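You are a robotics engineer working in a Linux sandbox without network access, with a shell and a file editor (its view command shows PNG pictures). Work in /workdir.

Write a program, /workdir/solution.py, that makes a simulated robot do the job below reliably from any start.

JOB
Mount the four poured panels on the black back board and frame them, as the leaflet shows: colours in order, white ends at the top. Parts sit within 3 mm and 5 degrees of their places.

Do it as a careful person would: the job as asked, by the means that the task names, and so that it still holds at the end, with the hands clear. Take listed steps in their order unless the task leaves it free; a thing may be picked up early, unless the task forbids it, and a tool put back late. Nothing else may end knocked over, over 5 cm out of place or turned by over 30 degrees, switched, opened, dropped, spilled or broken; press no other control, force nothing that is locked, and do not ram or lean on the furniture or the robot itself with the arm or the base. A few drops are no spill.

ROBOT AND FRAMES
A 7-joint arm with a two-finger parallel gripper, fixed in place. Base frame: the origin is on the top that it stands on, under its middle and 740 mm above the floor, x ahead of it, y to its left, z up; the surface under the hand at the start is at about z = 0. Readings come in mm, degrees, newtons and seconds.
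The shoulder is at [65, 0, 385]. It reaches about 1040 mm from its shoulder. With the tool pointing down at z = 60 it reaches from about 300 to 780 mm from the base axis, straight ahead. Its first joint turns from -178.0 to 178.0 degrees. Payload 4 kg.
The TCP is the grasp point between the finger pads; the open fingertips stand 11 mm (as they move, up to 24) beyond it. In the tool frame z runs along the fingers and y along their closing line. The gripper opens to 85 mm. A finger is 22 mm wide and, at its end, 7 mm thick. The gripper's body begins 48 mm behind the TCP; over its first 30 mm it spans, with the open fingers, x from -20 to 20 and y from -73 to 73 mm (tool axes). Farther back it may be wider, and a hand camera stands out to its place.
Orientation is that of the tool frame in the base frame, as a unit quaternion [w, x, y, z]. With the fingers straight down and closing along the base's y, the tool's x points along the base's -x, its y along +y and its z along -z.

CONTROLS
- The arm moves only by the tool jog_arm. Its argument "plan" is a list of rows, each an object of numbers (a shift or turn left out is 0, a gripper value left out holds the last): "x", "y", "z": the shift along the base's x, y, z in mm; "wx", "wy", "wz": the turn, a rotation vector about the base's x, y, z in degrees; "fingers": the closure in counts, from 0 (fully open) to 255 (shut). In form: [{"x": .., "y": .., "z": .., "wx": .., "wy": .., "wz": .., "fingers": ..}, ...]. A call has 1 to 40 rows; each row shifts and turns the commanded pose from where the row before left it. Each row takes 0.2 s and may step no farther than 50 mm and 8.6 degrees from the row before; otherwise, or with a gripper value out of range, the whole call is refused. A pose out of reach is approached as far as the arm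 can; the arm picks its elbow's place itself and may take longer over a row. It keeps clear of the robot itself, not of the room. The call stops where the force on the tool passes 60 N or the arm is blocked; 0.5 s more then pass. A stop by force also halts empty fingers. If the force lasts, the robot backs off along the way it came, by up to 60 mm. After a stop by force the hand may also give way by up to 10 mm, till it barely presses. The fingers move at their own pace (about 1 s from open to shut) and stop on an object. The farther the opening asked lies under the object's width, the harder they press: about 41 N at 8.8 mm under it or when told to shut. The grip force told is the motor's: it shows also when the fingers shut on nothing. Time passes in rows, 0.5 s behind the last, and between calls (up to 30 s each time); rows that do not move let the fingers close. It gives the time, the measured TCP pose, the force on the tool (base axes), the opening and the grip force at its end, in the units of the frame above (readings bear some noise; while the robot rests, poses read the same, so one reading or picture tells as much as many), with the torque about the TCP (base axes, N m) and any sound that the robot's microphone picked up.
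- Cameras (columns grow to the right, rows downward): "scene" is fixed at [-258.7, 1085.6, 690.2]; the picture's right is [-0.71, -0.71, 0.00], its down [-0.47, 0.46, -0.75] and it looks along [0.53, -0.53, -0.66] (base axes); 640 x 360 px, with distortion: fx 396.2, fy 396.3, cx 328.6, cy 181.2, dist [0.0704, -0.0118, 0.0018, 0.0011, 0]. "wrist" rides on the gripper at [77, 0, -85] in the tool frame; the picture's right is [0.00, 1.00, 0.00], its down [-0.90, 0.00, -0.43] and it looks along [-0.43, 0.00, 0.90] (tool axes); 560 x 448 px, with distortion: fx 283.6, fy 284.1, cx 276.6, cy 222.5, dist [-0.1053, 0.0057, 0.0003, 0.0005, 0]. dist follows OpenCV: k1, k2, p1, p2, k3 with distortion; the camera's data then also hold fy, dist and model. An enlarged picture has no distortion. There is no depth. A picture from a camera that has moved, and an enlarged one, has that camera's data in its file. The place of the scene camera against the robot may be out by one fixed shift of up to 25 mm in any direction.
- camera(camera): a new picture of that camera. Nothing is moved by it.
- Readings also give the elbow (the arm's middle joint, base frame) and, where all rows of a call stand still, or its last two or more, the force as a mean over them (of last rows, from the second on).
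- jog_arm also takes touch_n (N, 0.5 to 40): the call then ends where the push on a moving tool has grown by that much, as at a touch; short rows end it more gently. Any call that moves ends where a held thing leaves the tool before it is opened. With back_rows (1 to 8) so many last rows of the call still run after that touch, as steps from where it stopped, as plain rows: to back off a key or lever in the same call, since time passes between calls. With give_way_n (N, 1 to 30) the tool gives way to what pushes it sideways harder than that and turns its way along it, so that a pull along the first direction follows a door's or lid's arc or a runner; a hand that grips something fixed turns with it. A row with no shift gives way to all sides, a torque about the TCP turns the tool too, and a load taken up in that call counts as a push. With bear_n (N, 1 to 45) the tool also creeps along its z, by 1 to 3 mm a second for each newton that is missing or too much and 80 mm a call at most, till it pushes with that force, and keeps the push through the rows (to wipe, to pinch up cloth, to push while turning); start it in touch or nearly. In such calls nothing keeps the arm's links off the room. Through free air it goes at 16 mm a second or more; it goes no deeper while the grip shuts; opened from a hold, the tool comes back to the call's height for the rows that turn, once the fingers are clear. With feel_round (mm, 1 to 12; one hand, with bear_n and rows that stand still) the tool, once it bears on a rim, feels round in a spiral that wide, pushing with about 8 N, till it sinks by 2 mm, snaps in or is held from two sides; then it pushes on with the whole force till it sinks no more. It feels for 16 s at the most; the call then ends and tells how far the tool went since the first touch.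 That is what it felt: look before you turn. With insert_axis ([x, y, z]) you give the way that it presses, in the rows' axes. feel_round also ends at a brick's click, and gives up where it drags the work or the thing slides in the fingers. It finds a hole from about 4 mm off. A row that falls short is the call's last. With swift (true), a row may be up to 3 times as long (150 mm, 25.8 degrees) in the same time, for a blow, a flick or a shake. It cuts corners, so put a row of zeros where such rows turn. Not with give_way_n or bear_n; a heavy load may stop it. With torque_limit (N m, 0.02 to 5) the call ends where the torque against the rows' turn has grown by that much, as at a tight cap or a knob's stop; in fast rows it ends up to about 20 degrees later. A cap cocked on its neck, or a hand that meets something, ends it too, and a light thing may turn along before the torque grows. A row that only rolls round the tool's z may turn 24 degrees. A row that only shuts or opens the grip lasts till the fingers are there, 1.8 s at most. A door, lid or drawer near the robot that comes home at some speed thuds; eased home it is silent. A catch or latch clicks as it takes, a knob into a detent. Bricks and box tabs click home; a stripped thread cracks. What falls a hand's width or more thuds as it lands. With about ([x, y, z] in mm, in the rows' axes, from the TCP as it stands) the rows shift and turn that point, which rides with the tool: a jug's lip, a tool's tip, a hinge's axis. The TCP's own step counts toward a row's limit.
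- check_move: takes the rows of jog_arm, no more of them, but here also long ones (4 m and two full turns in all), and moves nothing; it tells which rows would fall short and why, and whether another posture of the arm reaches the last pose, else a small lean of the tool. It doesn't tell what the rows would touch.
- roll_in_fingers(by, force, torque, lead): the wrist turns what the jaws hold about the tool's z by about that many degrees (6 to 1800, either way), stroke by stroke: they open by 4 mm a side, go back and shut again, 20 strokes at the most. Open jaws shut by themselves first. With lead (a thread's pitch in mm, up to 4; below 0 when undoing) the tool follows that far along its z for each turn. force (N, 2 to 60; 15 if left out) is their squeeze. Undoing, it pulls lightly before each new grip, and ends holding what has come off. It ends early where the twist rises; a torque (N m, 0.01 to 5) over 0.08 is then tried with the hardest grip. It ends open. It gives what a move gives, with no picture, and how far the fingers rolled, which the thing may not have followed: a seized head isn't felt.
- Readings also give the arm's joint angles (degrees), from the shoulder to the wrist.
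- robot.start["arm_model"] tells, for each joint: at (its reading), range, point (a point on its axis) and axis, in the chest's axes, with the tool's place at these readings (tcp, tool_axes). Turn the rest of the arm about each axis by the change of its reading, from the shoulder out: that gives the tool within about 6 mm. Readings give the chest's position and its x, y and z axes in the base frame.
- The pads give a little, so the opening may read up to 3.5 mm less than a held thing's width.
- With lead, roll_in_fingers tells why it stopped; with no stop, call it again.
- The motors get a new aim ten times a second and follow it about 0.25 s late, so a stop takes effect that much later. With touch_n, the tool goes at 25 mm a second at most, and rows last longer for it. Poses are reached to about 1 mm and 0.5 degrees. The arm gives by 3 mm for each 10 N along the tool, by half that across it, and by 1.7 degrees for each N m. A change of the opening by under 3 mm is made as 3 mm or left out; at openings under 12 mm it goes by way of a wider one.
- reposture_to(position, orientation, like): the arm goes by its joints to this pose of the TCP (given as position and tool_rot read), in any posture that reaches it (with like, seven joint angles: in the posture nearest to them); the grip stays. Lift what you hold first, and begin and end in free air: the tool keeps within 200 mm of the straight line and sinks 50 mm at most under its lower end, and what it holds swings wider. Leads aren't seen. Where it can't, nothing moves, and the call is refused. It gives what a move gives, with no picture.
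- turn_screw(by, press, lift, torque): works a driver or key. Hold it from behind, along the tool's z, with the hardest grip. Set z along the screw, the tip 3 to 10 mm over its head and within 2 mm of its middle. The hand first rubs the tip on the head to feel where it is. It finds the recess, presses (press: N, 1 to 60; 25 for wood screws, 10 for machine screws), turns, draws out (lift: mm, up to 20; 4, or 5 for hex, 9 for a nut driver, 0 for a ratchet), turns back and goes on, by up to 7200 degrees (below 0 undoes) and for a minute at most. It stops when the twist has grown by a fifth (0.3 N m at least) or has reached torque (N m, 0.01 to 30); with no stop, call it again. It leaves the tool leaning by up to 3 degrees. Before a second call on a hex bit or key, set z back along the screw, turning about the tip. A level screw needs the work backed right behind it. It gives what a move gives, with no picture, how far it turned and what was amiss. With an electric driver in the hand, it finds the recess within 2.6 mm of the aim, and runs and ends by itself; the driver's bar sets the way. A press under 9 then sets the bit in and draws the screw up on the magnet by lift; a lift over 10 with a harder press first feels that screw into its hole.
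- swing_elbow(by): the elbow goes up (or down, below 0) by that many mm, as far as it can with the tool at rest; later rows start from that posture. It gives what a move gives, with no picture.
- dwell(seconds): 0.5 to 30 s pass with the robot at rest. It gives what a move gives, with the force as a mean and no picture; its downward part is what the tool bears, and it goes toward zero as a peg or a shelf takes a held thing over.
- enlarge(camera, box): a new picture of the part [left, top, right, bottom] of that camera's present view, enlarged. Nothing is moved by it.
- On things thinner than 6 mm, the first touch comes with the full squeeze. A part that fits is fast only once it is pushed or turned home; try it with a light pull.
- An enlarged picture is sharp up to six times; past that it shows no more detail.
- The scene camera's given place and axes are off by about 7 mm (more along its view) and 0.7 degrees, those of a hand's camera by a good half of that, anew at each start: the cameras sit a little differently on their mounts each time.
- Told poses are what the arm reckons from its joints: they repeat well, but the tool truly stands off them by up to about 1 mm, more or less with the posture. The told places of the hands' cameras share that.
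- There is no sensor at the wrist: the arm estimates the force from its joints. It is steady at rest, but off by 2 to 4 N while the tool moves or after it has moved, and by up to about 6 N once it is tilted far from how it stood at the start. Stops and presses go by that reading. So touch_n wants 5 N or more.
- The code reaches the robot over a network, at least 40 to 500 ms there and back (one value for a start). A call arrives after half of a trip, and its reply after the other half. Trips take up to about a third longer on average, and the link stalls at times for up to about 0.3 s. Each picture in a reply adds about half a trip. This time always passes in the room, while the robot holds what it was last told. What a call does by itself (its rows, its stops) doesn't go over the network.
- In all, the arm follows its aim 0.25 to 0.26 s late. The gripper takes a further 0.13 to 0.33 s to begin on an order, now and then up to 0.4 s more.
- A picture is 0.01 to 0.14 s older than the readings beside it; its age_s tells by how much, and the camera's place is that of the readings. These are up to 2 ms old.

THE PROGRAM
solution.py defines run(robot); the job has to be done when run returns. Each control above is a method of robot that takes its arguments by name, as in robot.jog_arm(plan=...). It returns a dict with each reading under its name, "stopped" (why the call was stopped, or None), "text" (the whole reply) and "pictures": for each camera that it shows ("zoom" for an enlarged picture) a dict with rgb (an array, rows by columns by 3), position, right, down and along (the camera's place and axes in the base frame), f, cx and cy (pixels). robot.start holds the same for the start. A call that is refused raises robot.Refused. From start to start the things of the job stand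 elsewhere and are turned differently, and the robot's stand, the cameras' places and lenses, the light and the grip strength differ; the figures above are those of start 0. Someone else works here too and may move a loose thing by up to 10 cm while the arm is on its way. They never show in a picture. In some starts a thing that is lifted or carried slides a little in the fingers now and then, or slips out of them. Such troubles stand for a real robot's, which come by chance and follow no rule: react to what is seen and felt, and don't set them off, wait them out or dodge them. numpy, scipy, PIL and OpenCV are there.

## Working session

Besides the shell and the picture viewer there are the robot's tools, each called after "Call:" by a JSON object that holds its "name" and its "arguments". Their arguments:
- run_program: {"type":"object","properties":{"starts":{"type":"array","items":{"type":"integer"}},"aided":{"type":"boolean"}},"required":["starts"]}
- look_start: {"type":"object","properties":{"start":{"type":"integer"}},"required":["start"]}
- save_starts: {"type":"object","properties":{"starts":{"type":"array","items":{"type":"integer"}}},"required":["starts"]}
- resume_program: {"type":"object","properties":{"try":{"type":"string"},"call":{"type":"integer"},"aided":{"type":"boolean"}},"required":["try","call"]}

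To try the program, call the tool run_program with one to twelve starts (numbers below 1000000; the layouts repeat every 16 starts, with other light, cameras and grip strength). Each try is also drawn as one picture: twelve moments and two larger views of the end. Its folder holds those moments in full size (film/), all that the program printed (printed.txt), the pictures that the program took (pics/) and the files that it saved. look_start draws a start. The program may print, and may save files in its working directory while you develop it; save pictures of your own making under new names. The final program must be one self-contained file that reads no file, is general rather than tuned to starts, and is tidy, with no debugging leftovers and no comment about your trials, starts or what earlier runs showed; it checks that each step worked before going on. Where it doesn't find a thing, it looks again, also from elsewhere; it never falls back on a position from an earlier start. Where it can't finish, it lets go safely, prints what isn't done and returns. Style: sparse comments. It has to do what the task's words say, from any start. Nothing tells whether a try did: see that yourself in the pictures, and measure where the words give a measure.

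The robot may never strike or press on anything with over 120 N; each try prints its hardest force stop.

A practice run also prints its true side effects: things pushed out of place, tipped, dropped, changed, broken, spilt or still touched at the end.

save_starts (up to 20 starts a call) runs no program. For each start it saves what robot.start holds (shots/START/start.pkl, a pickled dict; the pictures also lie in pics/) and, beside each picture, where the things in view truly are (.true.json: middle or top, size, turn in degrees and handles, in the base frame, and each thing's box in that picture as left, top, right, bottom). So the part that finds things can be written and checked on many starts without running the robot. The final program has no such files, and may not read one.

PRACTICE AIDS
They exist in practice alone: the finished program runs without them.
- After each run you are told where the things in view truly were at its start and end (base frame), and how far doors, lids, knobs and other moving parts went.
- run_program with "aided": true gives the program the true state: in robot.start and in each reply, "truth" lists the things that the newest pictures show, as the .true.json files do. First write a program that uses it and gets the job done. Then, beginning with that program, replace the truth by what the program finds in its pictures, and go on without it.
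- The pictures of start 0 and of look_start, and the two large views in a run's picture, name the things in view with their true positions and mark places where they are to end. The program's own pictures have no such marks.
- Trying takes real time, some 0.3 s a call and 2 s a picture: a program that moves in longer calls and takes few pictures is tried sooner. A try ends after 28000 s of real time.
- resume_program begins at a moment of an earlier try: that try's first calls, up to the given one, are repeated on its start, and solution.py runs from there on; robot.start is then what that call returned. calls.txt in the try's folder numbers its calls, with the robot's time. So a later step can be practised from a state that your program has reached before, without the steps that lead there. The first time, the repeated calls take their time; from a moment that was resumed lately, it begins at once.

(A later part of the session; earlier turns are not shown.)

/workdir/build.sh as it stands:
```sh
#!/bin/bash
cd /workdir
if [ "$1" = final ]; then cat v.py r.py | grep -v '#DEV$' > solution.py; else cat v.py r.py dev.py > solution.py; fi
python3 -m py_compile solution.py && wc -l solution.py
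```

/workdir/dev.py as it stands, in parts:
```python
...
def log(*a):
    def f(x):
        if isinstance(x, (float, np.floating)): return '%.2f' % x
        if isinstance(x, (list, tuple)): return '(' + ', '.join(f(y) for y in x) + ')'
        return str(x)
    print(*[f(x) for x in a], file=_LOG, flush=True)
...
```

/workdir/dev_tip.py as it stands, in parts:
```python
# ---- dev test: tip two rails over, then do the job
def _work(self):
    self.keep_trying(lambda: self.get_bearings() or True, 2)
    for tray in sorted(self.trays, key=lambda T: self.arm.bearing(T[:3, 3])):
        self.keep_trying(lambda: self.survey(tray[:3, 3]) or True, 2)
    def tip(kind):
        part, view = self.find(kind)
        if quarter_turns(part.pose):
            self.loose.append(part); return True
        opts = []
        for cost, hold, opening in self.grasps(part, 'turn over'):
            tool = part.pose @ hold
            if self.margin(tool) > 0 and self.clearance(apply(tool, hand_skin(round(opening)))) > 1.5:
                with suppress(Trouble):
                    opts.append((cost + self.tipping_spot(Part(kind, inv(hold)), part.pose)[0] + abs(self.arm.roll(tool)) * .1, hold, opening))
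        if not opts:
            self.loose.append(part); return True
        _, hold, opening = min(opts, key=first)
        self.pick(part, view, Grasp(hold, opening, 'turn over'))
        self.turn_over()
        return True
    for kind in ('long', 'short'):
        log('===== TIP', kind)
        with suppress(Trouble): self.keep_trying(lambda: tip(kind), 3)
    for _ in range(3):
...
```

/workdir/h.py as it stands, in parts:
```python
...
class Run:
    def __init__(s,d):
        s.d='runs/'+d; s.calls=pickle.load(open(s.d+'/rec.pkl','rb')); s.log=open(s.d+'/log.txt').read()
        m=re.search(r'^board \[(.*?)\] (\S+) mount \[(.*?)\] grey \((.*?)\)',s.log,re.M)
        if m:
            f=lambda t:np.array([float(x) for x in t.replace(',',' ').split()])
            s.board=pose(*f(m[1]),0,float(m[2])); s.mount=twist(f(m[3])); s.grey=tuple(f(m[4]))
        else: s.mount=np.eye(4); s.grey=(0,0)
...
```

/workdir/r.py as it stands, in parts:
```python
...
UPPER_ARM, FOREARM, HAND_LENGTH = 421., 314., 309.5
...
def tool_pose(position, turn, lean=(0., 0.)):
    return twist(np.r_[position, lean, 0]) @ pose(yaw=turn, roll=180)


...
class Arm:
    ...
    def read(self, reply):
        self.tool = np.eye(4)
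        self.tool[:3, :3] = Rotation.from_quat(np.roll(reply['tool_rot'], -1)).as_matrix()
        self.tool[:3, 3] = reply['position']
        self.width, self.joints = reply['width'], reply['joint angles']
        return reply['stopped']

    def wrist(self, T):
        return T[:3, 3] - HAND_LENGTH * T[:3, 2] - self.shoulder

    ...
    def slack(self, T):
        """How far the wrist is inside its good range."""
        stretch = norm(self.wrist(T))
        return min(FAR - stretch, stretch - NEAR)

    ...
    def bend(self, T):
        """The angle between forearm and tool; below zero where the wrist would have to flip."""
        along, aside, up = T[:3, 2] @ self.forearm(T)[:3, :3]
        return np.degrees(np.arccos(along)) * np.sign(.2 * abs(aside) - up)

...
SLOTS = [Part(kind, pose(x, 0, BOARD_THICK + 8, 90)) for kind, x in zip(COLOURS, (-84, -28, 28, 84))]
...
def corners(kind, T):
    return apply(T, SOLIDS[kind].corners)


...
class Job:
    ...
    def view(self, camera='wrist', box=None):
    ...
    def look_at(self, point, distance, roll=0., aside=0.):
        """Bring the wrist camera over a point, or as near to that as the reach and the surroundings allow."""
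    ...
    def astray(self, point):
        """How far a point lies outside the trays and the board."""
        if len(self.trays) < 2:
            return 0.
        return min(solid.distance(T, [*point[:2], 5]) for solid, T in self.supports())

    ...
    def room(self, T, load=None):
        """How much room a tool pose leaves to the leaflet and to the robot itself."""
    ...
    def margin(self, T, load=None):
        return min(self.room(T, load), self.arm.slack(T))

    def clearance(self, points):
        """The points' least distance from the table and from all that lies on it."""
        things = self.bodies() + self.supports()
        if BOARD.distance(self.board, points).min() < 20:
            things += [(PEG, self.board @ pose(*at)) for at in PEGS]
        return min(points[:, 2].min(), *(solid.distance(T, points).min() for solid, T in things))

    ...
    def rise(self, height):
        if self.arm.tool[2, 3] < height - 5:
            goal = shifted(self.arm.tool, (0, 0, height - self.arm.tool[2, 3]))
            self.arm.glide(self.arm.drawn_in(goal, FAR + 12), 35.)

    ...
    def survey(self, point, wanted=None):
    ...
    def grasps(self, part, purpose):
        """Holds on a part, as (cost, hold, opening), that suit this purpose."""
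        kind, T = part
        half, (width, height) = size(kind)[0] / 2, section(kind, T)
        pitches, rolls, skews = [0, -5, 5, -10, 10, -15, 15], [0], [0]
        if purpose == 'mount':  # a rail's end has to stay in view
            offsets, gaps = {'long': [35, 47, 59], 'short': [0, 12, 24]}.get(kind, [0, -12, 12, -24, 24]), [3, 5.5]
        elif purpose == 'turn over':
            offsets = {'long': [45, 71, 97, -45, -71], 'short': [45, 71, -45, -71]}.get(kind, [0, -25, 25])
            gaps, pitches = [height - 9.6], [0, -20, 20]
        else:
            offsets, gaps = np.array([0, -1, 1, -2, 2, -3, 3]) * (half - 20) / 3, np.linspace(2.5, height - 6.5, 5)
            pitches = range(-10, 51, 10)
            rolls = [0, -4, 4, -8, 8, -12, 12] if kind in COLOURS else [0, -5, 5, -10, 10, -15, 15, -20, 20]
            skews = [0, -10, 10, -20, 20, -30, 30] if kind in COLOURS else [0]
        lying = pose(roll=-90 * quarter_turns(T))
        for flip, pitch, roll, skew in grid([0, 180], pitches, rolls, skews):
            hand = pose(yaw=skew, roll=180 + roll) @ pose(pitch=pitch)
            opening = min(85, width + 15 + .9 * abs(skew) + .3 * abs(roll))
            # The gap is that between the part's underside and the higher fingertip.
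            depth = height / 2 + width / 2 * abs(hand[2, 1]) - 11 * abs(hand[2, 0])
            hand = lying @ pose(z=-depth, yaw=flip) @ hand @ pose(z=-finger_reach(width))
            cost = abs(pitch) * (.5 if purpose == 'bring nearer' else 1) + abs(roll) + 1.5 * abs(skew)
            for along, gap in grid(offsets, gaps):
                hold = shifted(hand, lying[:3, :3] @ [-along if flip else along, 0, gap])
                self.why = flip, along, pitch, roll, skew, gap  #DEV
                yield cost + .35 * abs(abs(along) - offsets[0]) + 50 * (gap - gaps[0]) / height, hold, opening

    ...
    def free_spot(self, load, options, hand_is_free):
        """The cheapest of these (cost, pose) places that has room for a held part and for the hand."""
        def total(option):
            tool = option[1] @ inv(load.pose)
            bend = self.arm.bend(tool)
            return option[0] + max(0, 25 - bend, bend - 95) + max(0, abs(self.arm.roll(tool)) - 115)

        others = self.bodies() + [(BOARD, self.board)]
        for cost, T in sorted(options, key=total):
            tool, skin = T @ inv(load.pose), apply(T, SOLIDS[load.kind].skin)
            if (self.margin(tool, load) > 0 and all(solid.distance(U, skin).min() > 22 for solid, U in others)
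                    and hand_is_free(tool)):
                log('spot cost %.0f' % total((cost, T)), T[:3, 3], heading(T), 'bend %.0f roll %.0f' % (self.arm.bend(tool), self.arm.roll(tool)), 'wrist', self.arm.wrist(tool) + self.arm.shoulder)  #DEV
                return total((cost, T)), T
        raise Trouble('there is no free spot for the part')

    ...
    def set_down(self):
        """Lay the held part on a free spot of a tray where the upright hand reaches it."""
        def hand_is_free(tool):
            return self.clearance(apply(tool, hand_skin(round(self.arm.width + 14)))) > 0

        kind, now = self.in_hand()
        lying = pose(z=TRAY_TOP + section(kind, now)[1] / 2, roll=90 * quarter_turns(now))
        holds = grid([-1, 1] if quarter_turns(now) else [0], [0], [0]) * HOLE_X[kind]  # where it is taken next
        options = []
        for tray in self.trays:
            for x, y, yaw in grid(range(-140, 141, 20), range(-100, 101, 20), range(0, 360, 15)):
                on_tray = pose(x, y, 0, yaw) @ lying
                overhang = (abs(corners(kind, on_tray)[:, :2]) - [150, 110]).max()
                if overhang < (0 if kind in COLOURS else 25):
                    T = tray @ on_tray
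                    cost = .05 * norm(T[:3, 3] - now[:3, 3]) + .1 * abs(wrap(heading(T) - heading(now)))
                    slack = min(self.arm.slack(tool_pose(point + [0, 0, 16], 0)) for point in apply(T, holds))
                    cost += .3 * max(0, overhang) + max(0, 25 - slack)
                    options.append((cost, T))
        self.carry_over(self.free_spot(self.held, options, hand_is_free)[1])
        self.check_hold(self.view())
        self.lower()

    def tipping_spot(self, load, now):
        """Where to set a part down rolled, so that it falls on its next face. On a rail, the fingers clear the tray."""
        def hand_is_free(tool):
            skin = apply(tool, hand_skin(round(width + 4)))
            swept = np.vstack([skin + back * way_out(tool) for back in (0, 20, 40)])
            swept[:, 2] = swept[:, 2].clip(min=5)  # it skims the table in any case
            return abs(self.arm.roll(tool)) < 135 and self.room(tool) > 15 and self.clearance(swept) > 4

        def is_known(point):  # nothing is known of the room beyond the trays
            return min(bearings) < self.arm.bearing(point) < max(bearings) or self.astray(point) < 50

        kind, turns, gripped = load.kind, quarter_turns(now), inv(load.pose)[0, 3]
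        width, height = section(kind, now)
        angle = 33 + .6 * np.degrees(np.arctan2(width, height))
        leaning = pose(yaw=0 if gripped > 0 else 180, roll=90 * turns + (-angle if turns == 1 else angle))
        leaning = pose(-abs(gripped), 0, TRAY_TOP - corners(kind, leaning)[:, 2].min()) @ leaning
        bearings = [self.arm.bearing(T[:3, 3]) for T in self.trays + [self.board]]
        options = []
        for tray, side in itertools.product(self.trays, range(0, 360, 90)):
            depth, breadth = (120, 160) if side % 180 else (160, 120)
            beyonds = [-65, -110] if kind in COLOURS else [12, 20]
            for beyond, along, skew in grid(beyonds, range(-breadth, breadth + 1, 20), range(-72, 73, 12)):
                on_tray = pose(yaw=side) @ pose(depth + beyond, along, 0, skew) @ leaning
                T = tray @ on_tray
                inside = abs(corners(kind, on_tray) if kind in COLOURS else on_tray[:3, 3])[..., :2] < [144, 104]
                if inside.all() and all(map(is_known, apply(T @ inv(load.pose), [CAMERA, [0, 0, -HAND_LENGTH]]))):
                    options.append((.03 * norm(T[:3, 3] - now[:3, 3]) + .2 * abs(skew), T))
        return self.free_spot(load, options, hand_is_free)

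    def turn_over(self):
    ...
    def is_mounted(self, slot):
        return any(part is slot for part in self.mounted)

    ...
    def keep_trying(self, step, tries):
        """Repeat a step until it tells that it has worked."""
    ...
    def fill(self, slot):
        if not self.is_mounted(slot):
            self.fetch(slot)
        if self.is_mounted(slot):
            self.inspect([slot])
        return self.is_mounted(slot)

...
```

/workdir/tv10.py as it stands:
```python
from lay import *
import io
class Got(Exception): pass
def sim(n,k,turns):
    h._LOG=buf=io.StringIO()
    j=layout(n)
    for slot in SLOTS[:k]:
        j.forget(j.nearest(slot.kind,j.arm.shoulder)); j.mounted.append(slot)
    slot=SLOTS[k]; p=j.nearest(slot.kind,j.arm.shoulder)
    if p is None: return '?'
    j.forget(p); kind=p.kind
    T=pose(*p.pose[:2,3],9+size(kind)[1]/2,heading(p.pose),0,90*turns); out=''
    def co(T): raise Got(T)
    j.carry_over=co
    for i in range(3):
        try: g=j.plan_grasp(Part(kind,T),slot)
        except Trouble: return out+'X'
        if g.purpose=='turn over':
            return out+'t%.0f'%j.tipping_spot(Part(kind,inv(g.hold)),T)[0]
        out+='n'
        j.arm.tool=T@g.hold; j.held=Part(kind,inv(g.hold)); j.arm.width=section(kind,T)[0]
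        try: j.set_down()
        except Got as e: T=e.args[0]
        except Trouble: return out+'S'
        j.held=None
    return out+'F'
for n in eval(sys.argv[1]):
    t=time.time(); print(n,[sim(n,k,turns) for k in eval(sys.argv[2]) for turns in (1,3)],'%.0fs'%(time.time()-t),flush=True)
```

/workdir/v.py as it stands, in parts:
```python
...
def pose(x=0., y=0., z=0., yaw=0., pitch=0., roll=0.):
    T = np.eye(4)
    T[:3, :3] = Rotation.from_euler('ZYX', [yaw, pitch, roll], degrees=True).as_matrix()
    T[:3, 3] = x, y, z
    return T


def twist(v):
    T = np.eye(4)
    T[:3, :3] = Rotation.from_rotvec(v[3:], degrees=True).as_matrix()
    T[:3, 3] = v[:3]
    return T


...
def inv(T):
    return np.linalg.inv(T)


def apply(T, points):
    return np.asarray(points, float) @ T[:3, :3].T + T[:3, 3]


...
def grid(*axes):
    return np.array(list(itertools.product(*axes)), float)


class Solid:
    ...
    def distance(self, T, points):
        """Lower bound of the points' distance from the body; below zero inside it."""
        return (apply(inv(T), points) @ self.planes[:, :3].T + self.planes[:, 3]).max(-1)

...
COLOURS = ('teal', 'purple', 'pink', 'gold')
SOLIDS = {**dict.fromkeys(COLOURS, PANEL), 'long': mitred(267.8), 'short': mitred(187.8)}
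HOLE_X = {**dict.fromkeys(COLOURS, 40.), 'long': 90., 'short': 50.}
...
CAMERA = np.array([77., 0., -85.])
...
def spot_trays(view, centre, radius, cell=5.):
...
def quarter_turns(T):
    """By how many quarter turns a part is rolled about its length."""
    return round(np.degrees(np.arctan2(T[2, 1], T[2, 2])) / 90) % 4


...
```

```bash
cd /workdir; python3 - <<'E'
s=open('r.py').read()
def rep(a,b):
    global s
    assert s.count(a)==1,(a,s.count(a)); s=s.replace(a,b)
rep("""{'long': [45, 71, 97, -45, -71], 'short': [45, 71, -45, -71]}.get(kind, [0, -25, 25])""","""{'long': [45, 71, 97], 'short': [45, 71]}.get(kind, [0, -25, 25])""")
rep("""cost + .35 * abs(abs(along) - offsets[0]) + 50""","""cost + .35 * abs(along - offsets[0]) + 50""")
rep("""                    slack = min(self.arm.slack(tool_pose(point + [0, 0, 16], 0)) for point in apply(T, holds))
                    cost += .3 * max(0, overhang) + max(0, 25 - slack)
""","""                    cost += .3 * max(0, overhang) + max(0, slack - self.arm.slack(tool_pose(T[:3, 3] + [0, 0, 16], 0)))
""")
rep("""        holds = grid([-1, 1] if quarter_turns(now) else [0], [0], [0]) * HOLE_X[kind]  # where it is taken next
""","""        slack = 150 if quarter_turns(now) else 25  # to turn it over, the hand may have to lean at either end
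""")
rep("""        def is_known(point):  # nothing is known of the room beyond the trays
            return min(bearings) < self.arm.bearing(point) < max(bearings) or self.astray(point) < 50

""","")
rep("""                inside = abs(corners(kind, on_tray) if kind in COLOURS else on_tray[:3, 3])[..., :2] < [144, 104]
                if inside.all() and all(map(is_known, apply(T @ inv(load.pose), [CAMERA, [0, 0, -HAND_LENGTH]]))):
""","""                inside = abs(corners(kind, on_tray) if kind in COLOURS else on_tray[:3, 3])[..., :2] < [144, 104]
                # The arm stays between the trays: nothing is known of the room beyond them.
                bearing = self.arm.bearing(self.arm.wrist(T @ inv(load.pose)) + self.arm.shoulder)
                if inside.all() and min(bearings) < bearing < max(bearings):
""")
rep("self.room(tool) > 15 and self.clearance(swept) > 4","self.room(tool) > 10 and self.clearance(swept) > 3")
rep("""        for cost, T in sorted(options, key=total):
            tool, skin = T @ inv(load.pose), apply(T, SOLIDS[load.kind].skin)
            if (self.margin(tool, load) > 0 and all(solid.distance(U, skin).min() > 22 for solid, U in others)
                    and hand_is_free(tool)):
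                log(""","""        for (spacing, margin), (cost, T) in itertools.product(((22, 0), (12, -10)), sorted(options, key=total)):
            tool, skin = T @ inv(load.pose), apply(T, SOLIDS[load.kind].skin)
            if (self.arm.bend(tool) > 10 and self.margin(tool, load) > margin
                    and all(solid.distance(U, skin).min() > spacing for solid, U in others) and hand_is_free(tool)):
                log(""")
rep("return total((cost, T)), T\n","return total((cost, T)) - 3 * margin, T\n")
open('r.py','w').write(s)
E
./build.sh; (timeout 560 python3 tv10.py "[0,4,13,5]" "[0,1,4,5,6]" > o1.txt 2>&1 &) ; timeout 560 python3 tv10.py "[1,6,8]" "[0,1,4,5,6]" > o2.txt 2>&1; sleep 30; cat o1.txt o2.txt
```

```text
1611 solution.py
0 ['t6', 't1', 't7', 't7', 't39', 't34', 'nt46', 'nt46', 't35', 't35'] 77s
4 ['nnnF', 'nnnF', 'nt6', 't6', 't14', 't14', 't4', 't17', 't15', 't4'] 76s
1 ['t4', 't5', 't4', 't3', 't24', 't23', 'nnnF', 'nnnF', 't6', 't36'] 101s
6 ['t1', 't2', 't5', 't6', 't4', 't4', 't39', 't2', 't4', 't4'] 64s
8 ['t1', 't1', 't2', 't2', 't22', 't17', 't25', 'nt11', 't7', 't7'] 44s
```

```bash
cd /workdir; cat o1.txt | tail -2; sed -i 's/beyonds = \[-65, -110\] if/beyonds = [-45, -80, -115] if/' r.py; ./build.sh; timeout 200 python3 tv10.py "[4]" "[0]"; sed -n 100,108p runs/017_start33/calls.txt | cut -c1-150; grep -n -A3 '===== long' runs/017_start32/log.txt | cut -c1-100 | head
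```

```text
0 ['t6', 't1', 't7', 't7', 't39', 't34', 'nt46', 'nt46', 't35', 't35'] 77s
4 ['nnnF', 'nnnF', 'nt6', 't6', 't14', 't14', 't4', 't17', 't15', 't4'] 76s
1611 solution.py
4 ['t32', 't36'] 9s
100 152.1 s camera
101 154.0 s jog_arm
102 155.6 s jog_arm
103 156.8 s jog_arm
104 158.2 s jog_arm
105 161.4 s jog_arm
106 161.5 s camera
107 164.5 s enlarge
108 168.3 s jog_arm
320:===== long
321-travel room 151 (0.00, 0.00, (0, 1))
322-   #159 jog 9  t 236.10 [600.6, 463.4, 256.5] F [-2.4, -0.2, 1.8] w 85.10 0.10 J [43, 51, 7, 54,
323-   #160 camera wrist
--
431:===== long
432-travel room 225 (0.00, 0.00, (0, 1))
433-   #216 jog 6  t 316.50 [481.3, 579.4, 252.5] F [-2.3, -0.8, 2.7] w 85.10 0.00 J [57, 52, 8, 53,
434-   #217 camera wrist
```

Call:
{"name": "resume_program", "arguments": {"try": "017_start33", "call": 104}}

```text
start 33: the program ran to its end; ended at 243 s after 59 calls; force stops 0; side effects: none; picture: runs/018_start33/film.png
truly, at the start (base frame, mm): black back board middle [305.0, 527.0, 10.0], turned 178.0 degrees; long oak rail middle [680.0, 517.0, 20.0], turned -90.0 degrees; long oak rail middle [551.0, 489.0, 20.0], turned 89.0 degrees; short oak rail middle [625.0, 501.0, 20.0], turned 87.0 degrees; short oak rail middle [501.0, 530.0, 20.0], turned 88.0 degrees; teal poured panel middle [-55.0, 443.0, 17.0], turned 98.0 degrees; purple poured panel middle [88.0, 672.0, 14.0], turned -86.0 degrees; pink poured panel middle [-64.0, 577.0, 17.0], turned -8.0 degrees; gold poured panel middle [79.0, 398.0, 17.0], turned 15.0 degrees; panel board middle [29.0, 501.0, 5.0], turned 179.0 degrees; clean stir stick middle [-211.0, 246.0, 99.0], turned 80.0 degrees; clean stir stick middle [-243.0, 273.0, 99.0], turned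 -159.0 degrees; clean stir stick middle [-251.0, 231.0, 99.0], turned -42.0 degrees; stick pot middle [-235.0, 250.0, 65.0], turned -90.0 degrees
truly, at the end (base frame, mm): black back board middle [305.0, 527.0, 10.0], turned 178.0 degrees; long oak rail middle [680.0, 517.0, 20.0], turned -90.0 degrees; long oak rail middle [551.0, 489.0, 20.0], turned 89.0 degrees; short oak rail middle [625.0, 501.0, 20.0], turned 87.0 degrees; short oak rail middle [494.0, 661.0, 17.0], turned 91.0 degrees; teal poured panel middle [389.0, 523.0, 19.0], turned 178.0 degrees; purple poured panel middle [91.0, 672.0, 21.0], turned -77.0 degrees; pink poured panel middle [-57.0, 551.0, 17.0], turned -7.0 degrees; gold poured panel middle [85.0, 370.0, 17.0], turned 14.0 degrees; medium pump middle [-252.0, 100.0, 237.0], slid to -0.0 (shut 0.0, open 18.0); clean stir stick middle [-211.0, 246.0, 99.0], turned 80.0 degrees; clean stir stick middle [-243.0, 273.0, 99.0], turned -159.0 degrees; clean stir stick middle [-251.0, 231.0, 99.0], turned -42.0 degrees; pouring medium bottle middle [-235.0, 100.0, 113.0], turned -90.0 degrees; stick pot middle [-235.0, 250.0, 65.0], turned -90.0 degrees
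truly, parts that move: medium pump slides from 0 (shut) to 18 (open) mm: -0 at the start, -0 to -0 on the way, -0 at the end
Stopped: the arm fell short
Not mounted: teal panel, purple panel, pink panel, gold panel, long rail, long rail, short rail, short rail
```

```bash
cd /workdir; grep -v 'camera\|enlarge' runs/018_start33/log.txt | cut -c1-190 | head -70
```

```text
   #2 jog 7  t 160.40 [82.8, 661.6, 310.9] F [0.9, -0.5, -2.4] w 84.80 0.10 J [98, 60, 10, 27, 8, 96, -77] Ez 592  
locate_board ()
travel room 294 (0.00, 0.00, (0, 1))
   #3 jog 13  t 164.00 [426.6, 366.8, 348.0] F [0.3, -0.3, -0.7] w 84.80 0.00 J [43, 31, -1, 75, 0, 74, 0] Ez 744  
locate_board (([270.18 562.9 ], 89, 0.59), ([275.68 547.48], 90, 0.63))
locate_board (([262.23 522.78], -2, 0.56), ([298.73 521.47], 178, 0.94))
leaflet 0.31 stayed 0.00 best 0.00 [398.68 267.48] 91.00
trays ([585.68 507.48], [ 40.68 477.48])
travel room 194 (0.00, 0.00, (0, 1))
   #6 jog 11  t 168.40 [265.4, 554.1, 288.8] F [0.7, -1.2, 0.2] w 84.80 0.00 J [76, 43, 14, 63, -10, 73, -94] Ez 688  
locate_board (([274.88 561.65], 89, 0.35), ([241.38 525.73], -2, 0.59))
cal view 0.35 [-68.68  -1.6   17.97  -0.99  -0.1   -2.04]
travel room 321 (0.00, 0.00, (0, 1))
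   #9 jog 14  t 172.30 [159.0, 576.2, 269.0] F [-0.1, -1.8, -0.4] w 84.80 0.10 J [75, 44, -10, 66, 7, 70, -16] Ez 686  
locate_board (([269.46 531.11], 88, 0.34), ([255.44 494.98], 91, 0.39))
travel room 55 (0.00, 0.00, (0, 1))
   #11 jog 14  t 176.30 [494.2, 229.8, 347.9] F [-0.2, -2.1, -1.2] w 84.80 0.00 J [29, 27, 3, 81, -2, 71, 1] Ez 759  
locate_board ()
travel room 76 (0.00, 0.00, (0, 1))
   #14 jog 13  t 180.10 [149.3, 509.6, 348.3] F [-0.4, -3.7, -1.6] w 84.80 0.00 J [72, 31, -14, 75, 8, 73, -6] Ez 744  
locate_board (([285.53 536.45], 67, 0.15), ([322.79 562.44], 88, 0.47))
travel room 22 (0.00, 0.00, (0, 1))
   #17 jog 16  t 184.30 [365.5, -48.9, 327.5] F [-0.3, -0.2, -1.7] w 84.80 0.10 J [26, -9, 31, 133, 9, 35, -9] Ez 801  
locate_board ()
travel room -6 (35.00, 0.00, (0.45, 1))
   #20 jog 30  t 188.40 [131.7, 189.0, 327.8] F [1.1, -3.1, -1.0] w 84.80 0.20 J [34, -15, -50, 133, 9, 54, -88] Ez 790  {'out of reach, approached as far as the arm can': "row 15 (row 15: t
TROUBLE the arm fell short
locate_board (([256.27 523.02], -2, 0.56))
locate_board (([254.12 523.12], -2, 0.55), ([271.36 562.55], 87, 0.52))
leaflet 0.28 stayed 0.00 best 0.00 [399.27 267.02] 91.00
trays ([596.27 508.02], [ 41.27 478.02])
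travel room 40 (0.00, 0.00, (0, 1))
   #22 jog 11  t 192.70 [245.5, 529.0, 288.5] F [-0.6, -3.0, -1.0] w 84.80 0.10 J [49, 46, -43, 69, 30, 75, -122] Ez 677  
locate_board (([267.71 562.68], 88, 0.51), ([241.9  525.77], -2, 0.59))
cal view 0.32 [ 21.83 -44.89  21.28   0.11  -1.99 -90.15]
travel room 299 (0.00, 0.00, (0, 1))
   #25 jog 14  t 196.70 [138.7, 550.2, 269.4] F [-0.1, -2.2, 1.8] w 84.80 0.00 J [53, 54, -63, 72, 47, 79, -44] Ez 631  
locate_board (([260.19 534.38], -2, 0.46), ([297.23 546.04], 62, 0.15))
travel room 221 (0.00, 0.00, (0, 1))
   #27 jog 9  t 199.50 [398.4, 406.3, 348.7] F [-0.5, -2.6, -1.1] w 84.80 0.10 J [19, 47, -65, 71, 42, 86, -29] Ez 675  
locate_board (([271.92 562.88], 89, 0.47), ([274.82 484.92], 88, 0.55))
locate_board (([255.17 523.03], -2, 0.53), ([273.   562.48], 88, 0.54))
leaflet 0.30 stayed 0.00 best 0.00 [401.82 190.92] 91.00
trays ([589.82 429.92], [ 44.82 399.92])
travel room 290 (0.00, 0.00, (0, 1))
   #30 jog 12  t 203.80 [264.0, 492.2, 289.5] F [0.4, -2.4, -0.4] w 84.80 0.20 J [44, 43, -42, 76, 29, 71, -123] Ez 696  
locate_board (([275.67 530.61], 90, 0.53), ([253.77 562.18], 91, 0.72))
cal view 0.41 [ 77.44  29.86 -23.95  -2.72  -4.54   0.09]
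travel room 288 (0.00, 0.00, (0, 1))
   #33 jog 14  t 207.80 [158.5, 520.0, 269.3] F [1.4, -1.9, -0.5] w 84.80 0.10 J [48, 53, -65, 79, 48, 77, -48] Ez 643  
locate_board (([268.08 533.75], 178, 0.54), ([308.94 532.43], 178, 0.96))
cal view 0.91 [ 48.1  -33.21  -0.83  -0.06  -0.29  89.7 ]
cal error 0.07 [ 0.    0.12 -0.25 -0.2   0.2   0.1 ]
travel room 289 (0.00, 0.00, (0, 1))
   #36 jog 8  t 210.60 [412.3, 463.7, 269.6] F [-1.2, -2.8, -0.6] w 84.80 0.00 J [26, 58, -64, 66, 50, 83, -18] Ez 611  
locate_board (([274.58 534.46], 88, 0.38), ([301.65 530.65], -2, 0.88))
cal view 0.89 [ 0.62  0.16 -0.17  0.22 -0.18 -0.05]
cal error 0.09 [ -2.3  -21.91 -10.87  -0.08   0.16   0.15]
travel room 312 (0.00, 0.00, (0, 1))
   #39 jog 13  t 214.40 [342.0, 543.8, 201.2] F [-0.2, -0.6, 0.9] w 84.80 0.10 J [37, 70, -74, 62, 65, 85, 58] Ez 529  
locate_board (([251.35 575.69], 88, 0.54), ([242.17 499.99], 86, 0.32))
cal view 0.37 [-1.6  15.32 -1.07  3.46 -1.43 -0.61]
travel room 308 (0.00, 0.00, (0, 1))
   #42 jog 13  t 218.20 [304.0, 522.8, 161.8] F [-0.1, -0.7, -0.4] w 84.80 0.00 J [38, 65, -60, 74, 56, 71, -35] Ez 566  
locate_board (([273.02 555.97], 178, 0.55), ([287.14 610.35], 88, 0.59))
cal view 0.87 [-0.23 -0.01  0.1  -0.16 -0.02  0.02]
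cal error 0.10 [  2.36 -18.83  -9.33  -0.08   0.18   0.18]
travel room 127 (0.00, 0.00, (0, 1))
   #45 jog 11  t 221.70 [504.1, 235.0, 349.3] F [-0.3, -3.1, -0.4] w 84.80 0.10 J [-6, 45, -68, 77, 41, 83, -31] Ez 686  
locate_board ()
```

```bash
cd /workdir; cat > mkres.py <<'E'
# mkres.py RUN N_MOUNTED N_STOP : dev build for resume_program, with the state taken from that run's log
import sys,re
log=open('runs/%s/log.txt'%sys.argv[1]).read()
f=lambda t:[float(x) for x in t.replace(',',' ').split()]
m=re.search(r'^board \[(.*?)\] (\S+) mount \[(.*?)\] grey \((.*?)\)',log,re.M)
head=log[:m.start()]
lf=re.findall(r'^leaflet .*\[(.*?)\] (\S+)',head,re.M)[-1]
hook='''
def _work(self):
    self.board = pose(*%r, 0, %r); self.optics['wrist'] = twist(np.array(%r)), %r
    self.leaflet = pose(*%r, 0, %r); self.mounted = SLOTS[:%s]
    self.rise(200); self.look_at(self.board[:3, 3] * [1.3, .6, 1], 380)
    self.watch_leaflet = lambda scene: None
    self.trays = spot_trays(self.view('scene'), self.board[:2, 3], 560)
    for _ in range(2):
        for tray in sorted(self.trays, key=lambda T: self.arm.bearing(T[:3, 3])):
            self.keep_trying(lambda: self.survey(tray[:3, 3]) or True, 2)
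    for slot in SLOTS[:%s]:
        if not self.is_mounted(slot):
            log('=====', slot.kind)
            self.keep_trying(lambda: self.fill(slot), 6)
Job.work = _work
'''%(f(m[1]),float(m[2]),f(m[3]),tuple(f(m[4])),f(lf[0]),float(lf[1]),sys.argv[2],sys.argv[3])
open('solution.py','w').write(''.join(open(x).read() for x in ('v.py','r.py','dev.py'))+hook)
E
python3 mkres.py 017_start33 1 2; tail -16 solution.py | head -4
```

```text
        log('cpu', _time.process_time() - rec.t); pickle.dump(rec.calls, open('rec.pkl', 'wb'))

def _work(self):
    self.board = pose(*[306.2, 526.52], 0, 177.96); self.optics['wrist'] = twist(np.array([-1.92, 5.32, 2.0, -0.09, 0.19, 0.26])), (0.07, 0.02)
```

Call:
{"name": "resume_program", "arguments": {"try": "017_start33", "call": 104}}

```text
start 33: the program ran to its end; ended at 284 s after 79 calls; force stops 0; side effects: none; picture: runs/019_start33/film.png
truly, at the start (base frame, mm): black back board middle [305.0, 527.0, 10.0], turned 178.0 degrees; long oak rail middle [680.0, 517.0, 20.0], turned -90.0 degrees; long oak rail middle [551.0, 489.0, 20.0], turned 89.0 degrees; short oak rail middle [625.0, 501.0, 20.0], turned 87.0 degrees; short oak rail middle [501.0, 530.0, 20.0], turned 88.0 degrees; teal poured panel middle [-55.0, 443.0, 17.0], turned 98.0 degrees; purple poured panel middle [88.0, 672.0, 14.0], turned -86.0 degrees; pink poured panel middle [-64.0, 577.0, 17.0], turned -8.0 degrees; gold poured panel middle [79.0, 398.0, 17.0], turned 15.0 degrees; panel board middle [29.0, 501.0, 5.0], turned 179.0 degrees; clean stir stick middle [-211.0, 246.0, 99.0], turned 80.0 degrees; clean stir stick middle [-243.0, 273.0, 99.0], turned -159.0 degrees; clean stir stick middle [-251.0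, 231.0, 99.0], turned -42.0 degrees; stick pot middle [-235.0, 250.0, 65.0], turned -90.0 degrees
truly, at the end (base frame, mm): black back board middle [306.0, 527.0, 10.0], turned 178.0 degrees; long oak rail middle [680.0, 517.0, 20.0], turned -90.0 degrees; long oak rail middle [551.0, 489.0, 20.0], turned 89.0 degrees; short oak rail middle [625.0, 501.0, 20.0], turned 87.0 degrees; short oak rail middle [494.0, 661.0, 17.0], turned 91.0 degrees; teal poured panel middle [391.0, 523.0, 19.0], turned 178.0 degrees; purple poured panel middle [334.0, 526.0, 19.0], turned 178.0 degrees; pink poured panel middle [-57.0, 551.0, 17.0], turned -7.0 degrees; gold poured panel middle [85.0, 370.0, 17.0], turned 14.0 degrees; panel board middle [39.0, 481.0, 5.0], turned -179.0 degrees; picture leaflet middle [405.0, 185.0, 133.0], turned -178.0 degrees; rail board middle [599.0, 517.0, 5.0], turned 180.0 degrees
truly, parts that move: gold bottle lid turns from 0 (shut) to 150 (open) degrees: 0 at the start, 0 to 0 on the way, 0 at the end; violet bottle lid turns from 0 (shut) to 150 (open) degrees: 0 at the start, 0 to 0 on the way, 0 at the end; berry bottle lid turns from 0 (shut) to 150 (open) degrees: 0 at the start, 0 to 0 on the way, 0 at the end
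Not mounted: pink panel, gold panel, long rail, long rail, short rail, short rail
```

```bash
cd /workdir; awk '/^===== purple/{p=1} p' runs/019_start33/log.txt | grep -v '^travel\|^stock\|^leaflet\|camera\|enlarge\|^   #\|^hover\|^fit_board\|^miss\|^at grasp' | cut -c1-170 | head -40; python3 mkres.py 017_start32 5 6; grep -n 'find long' -B3 runs/017_start32/log.txt | grep '#' | sed -n 4,8p | cut -c1-60
```

```text
===== purple
tray [ 0.09 -0.09 -0.35  0.02  0.01  0.  ] 0.85
tray [-0.   -0.19 -0.62  0.   -0.    0.01] 0.85
find purple grade 0.74 [ 92.02 672.34  21.43] yaw 13.2 slope 90.0
refind purple grade 0.59 [ 91.83 672.36  21.73] yaw 13.3 slope 90.1
holes ()
holes (1.07)
spot cost 29 [ 79.28 526.34  29.23] -65.54 bend 91 roll -134 wrist [303.96 628.57 270.53]
spot cost 37 [ 46.83 519.43  29.23] -59.54 bend 96 roll -134 wrist [246.93 666.13 270.53]
spot cost 32 [ 66.65 542.89  29.23] -59.54 bend 96 roll -130 wrist [292.09 646.5  270.53]
spot cost 21 [ 73.65 527.54  29.23] -47.54 bend 87 roll -122 wrist [324.24 602.   259.08]
spot cost 26 [ 68.87 547.83  29.23] -53.54 bend 85 roll -130 wrist [311.01 615.79 259.08]
spot cost 12 [ 52.31 520.75  29.23] -35.54 bend 95 roll -113 wrist [302.28 631.16 259.08]
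spot cost 4 [ 59.28 526.18  29.23] -89.54 bend 68 roll 25 wrist [306.12 528.18 270.53]
spot cost 13 [ -9.72 423.46  29.23] -113.54 bend 46 roll 2 wrist [206.61 301.97 270.53]
spot cost 4 [ 99.2  536.51  29.23] -89.54 bend 75 roll 27 wrist [345.83 563.51 270.53]
spot cost 13 [ 73.49 547.54  29.23] -47.54 bend 91 roll 57 wrist [324.08 622.   259.08]
spot cost 12 [ 52.31 520.75  29.23] -35.54 bend 95 roll 67 wrist [302.28 631.16 259.08]
spot cost 4 [ 99.13 544.9   29.23] -89.54 bend 56 roll 23 wrist [334.97 457.56 259.08]
grasp turn over (180.00, 0.00, 0.00, 0.00, 0.00, 31.90) opening 31.00 cost 8 slack 30 roll -74 margin 30
hold 0.83 steady 0.83 sunk 0.58  [-0.07  0.08  0.17  0.01 -0.05  0.01]
spot cost 16 [ 34.58 541.73  29.23] -119.54 bend 46 roll -5 wrist [249.61 419.16 270.88]
hold 0.90 steady 0.82 sunk 0.81 kept 0.82  [-0.  0.  0.  0.  0. -0.]
find purple grade 0.87 [ 42.71 537.27  16.88] yaw 61.3 slope 0.0
grasp mount (180.00, 0.00, 0.00, 0.00, 0.00, 3.00) opening 56.50 cost 22 slack 164 roll 149 margin 164
hold 0.72 steady 0.72 sunk 0.71  [ 0.   -0.37  0.27  0.    0.01  0.39]
hold 0.87 steady 0.87 sunk 0.83 kept 0.64  [ 0.8  -0.17 -0.38 -0.    0.04 -0.29]
hold 0.97 steady 0.89 sunk 0.81 kept 0.89  [-0.  0.  0.  0. -0. -0.]
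hold 0.96 steady 0.89 sunk 0.89 kept 0.88  [ 0.  0.  0.  0.  0. -0.]
hold 0.97 steady 0.89 sunk 0.88 kept 0.89  [0. 0. 0. 0. 0. 0.]
push 6 height 0.6
inspect purple [-0.48  0.05  0.64 -0.43 -0.38 -0.36] error 1.0 (0.91, 0.89, 0.89, 0.90) colour 0.77
cpu 33.79
325-   #161 enlarge (150, 71, 384, 220)
360-   #181 camera wrist
362-   #182 enlarge (162, 42, 356, 241)
434-   #217 camera wrist
436-   #218 enlarge (174, 47, 385, 251)
```

Call:
{"name": "resume_program", "arguments": {"try": "017_start32", "call": 215}}

```text
start 32: the program ran to its end; ended at 544 s after 120 calls; force stops 0; side effects: none; picture: runs/020_start32/film.png
truly, at the start (base frame, mm): black back board middle [287.0, 504.0, 10.0], turned -82.0 degrees; long oak rail middle [664.0, 516.0, 20.0], turned -79.0 degrees; long oak rail middle [558.0, 495.0, 20.0], turned -79.0 degrees; short oak rail middle [611.0, 506.0, 20.0], turned 101.0 degrees; short oak rail middle [482.0, 507.0, 20.0], turned -61.0 degrees; teal poured panel middle [-25.0, 420.0, 17.0], turned 0.0 degrees; purple poured panel middle [89.0, 650.0, 17.0], turned 69.0 degrees; pink poured panel middle [-69.0, 634.0, 17.0], turned 131.0 degrees; gold poured panel middle [54.0, 427.0, 17.0], turned 10.0 degrees; clean stir stick middle [-243.0, 273.0, 99.0], turned -159.0 degrees; clean stir stick middle [-211.0, 246.0, 99.0], turned 81.0 degrees; panel board middle [25.0, 500.0, 5.0], turned -180.0 degrees; clean stir stick middle [-251.0, 231.0, 99.0], turned -42.0 degrees; stick pot middle [-235.0, 250.0, 65.0], turned -90.0 degrees; gold bottle lid middle [-351.0, 557.0, 38.0], turned to 0.0 degrees (shut 0.0, open 150.0); gold bottle cap middle [-361.0, 557.0, 38.0], turned -88.0 degrees
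truly, at the end (base frame, mm): black back board middle [287.0, 506.0, 10.0], turned -82.0 degrees; long oak rail middle [373.0, 518.0, 22.0], turned 98.0 degrees; long oak rail middle [201.0, 494.0, 22.0], turned -82.0 degrees; short oak rail middle [611.0, 506.0, 20.0], turned 101.0 degrees; short oak rail middle [482.0, 507.0, 20.0], turned -61.0 degrees; teal poured panel middle [275.0, 589.0, 19.0], turned -82.0 degrees; purple poured panel middle [283.0, 533.0, 19.0], turned -82.0 degrees; pink poured panel middle [291.0, 478.0, 19.0], turned -81.0 degrees; gold poured panel middle [299.0, 423.0, 19.0], turned -82.0 degrees; picture leaflet middle [406.0, 177.0, 133.0], turned 172.0 degrees; panel board middle [25.0, 500.0, 5.0], turned -180.0 degrees; rail board middle [584.0, 500.0, 5.0], turned -169.0 degrees
truly, parts that move: gold bottle lid turns from 0 (shut) to 150 (open) degrees: 0 at the start, 0 to 0 on the way, 0 at the end; medium pump slides from 0 (shut) to 18 (open) mm: -0 at the start, -0 to -0 on the way, -0 at the end
Not mounted: short rail, short rail
```

```bash
cd /workdir; ./build.sh; cp r.py r_v5.py; cp v.py v_v5.py
```

```text
1611 solution.py
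```

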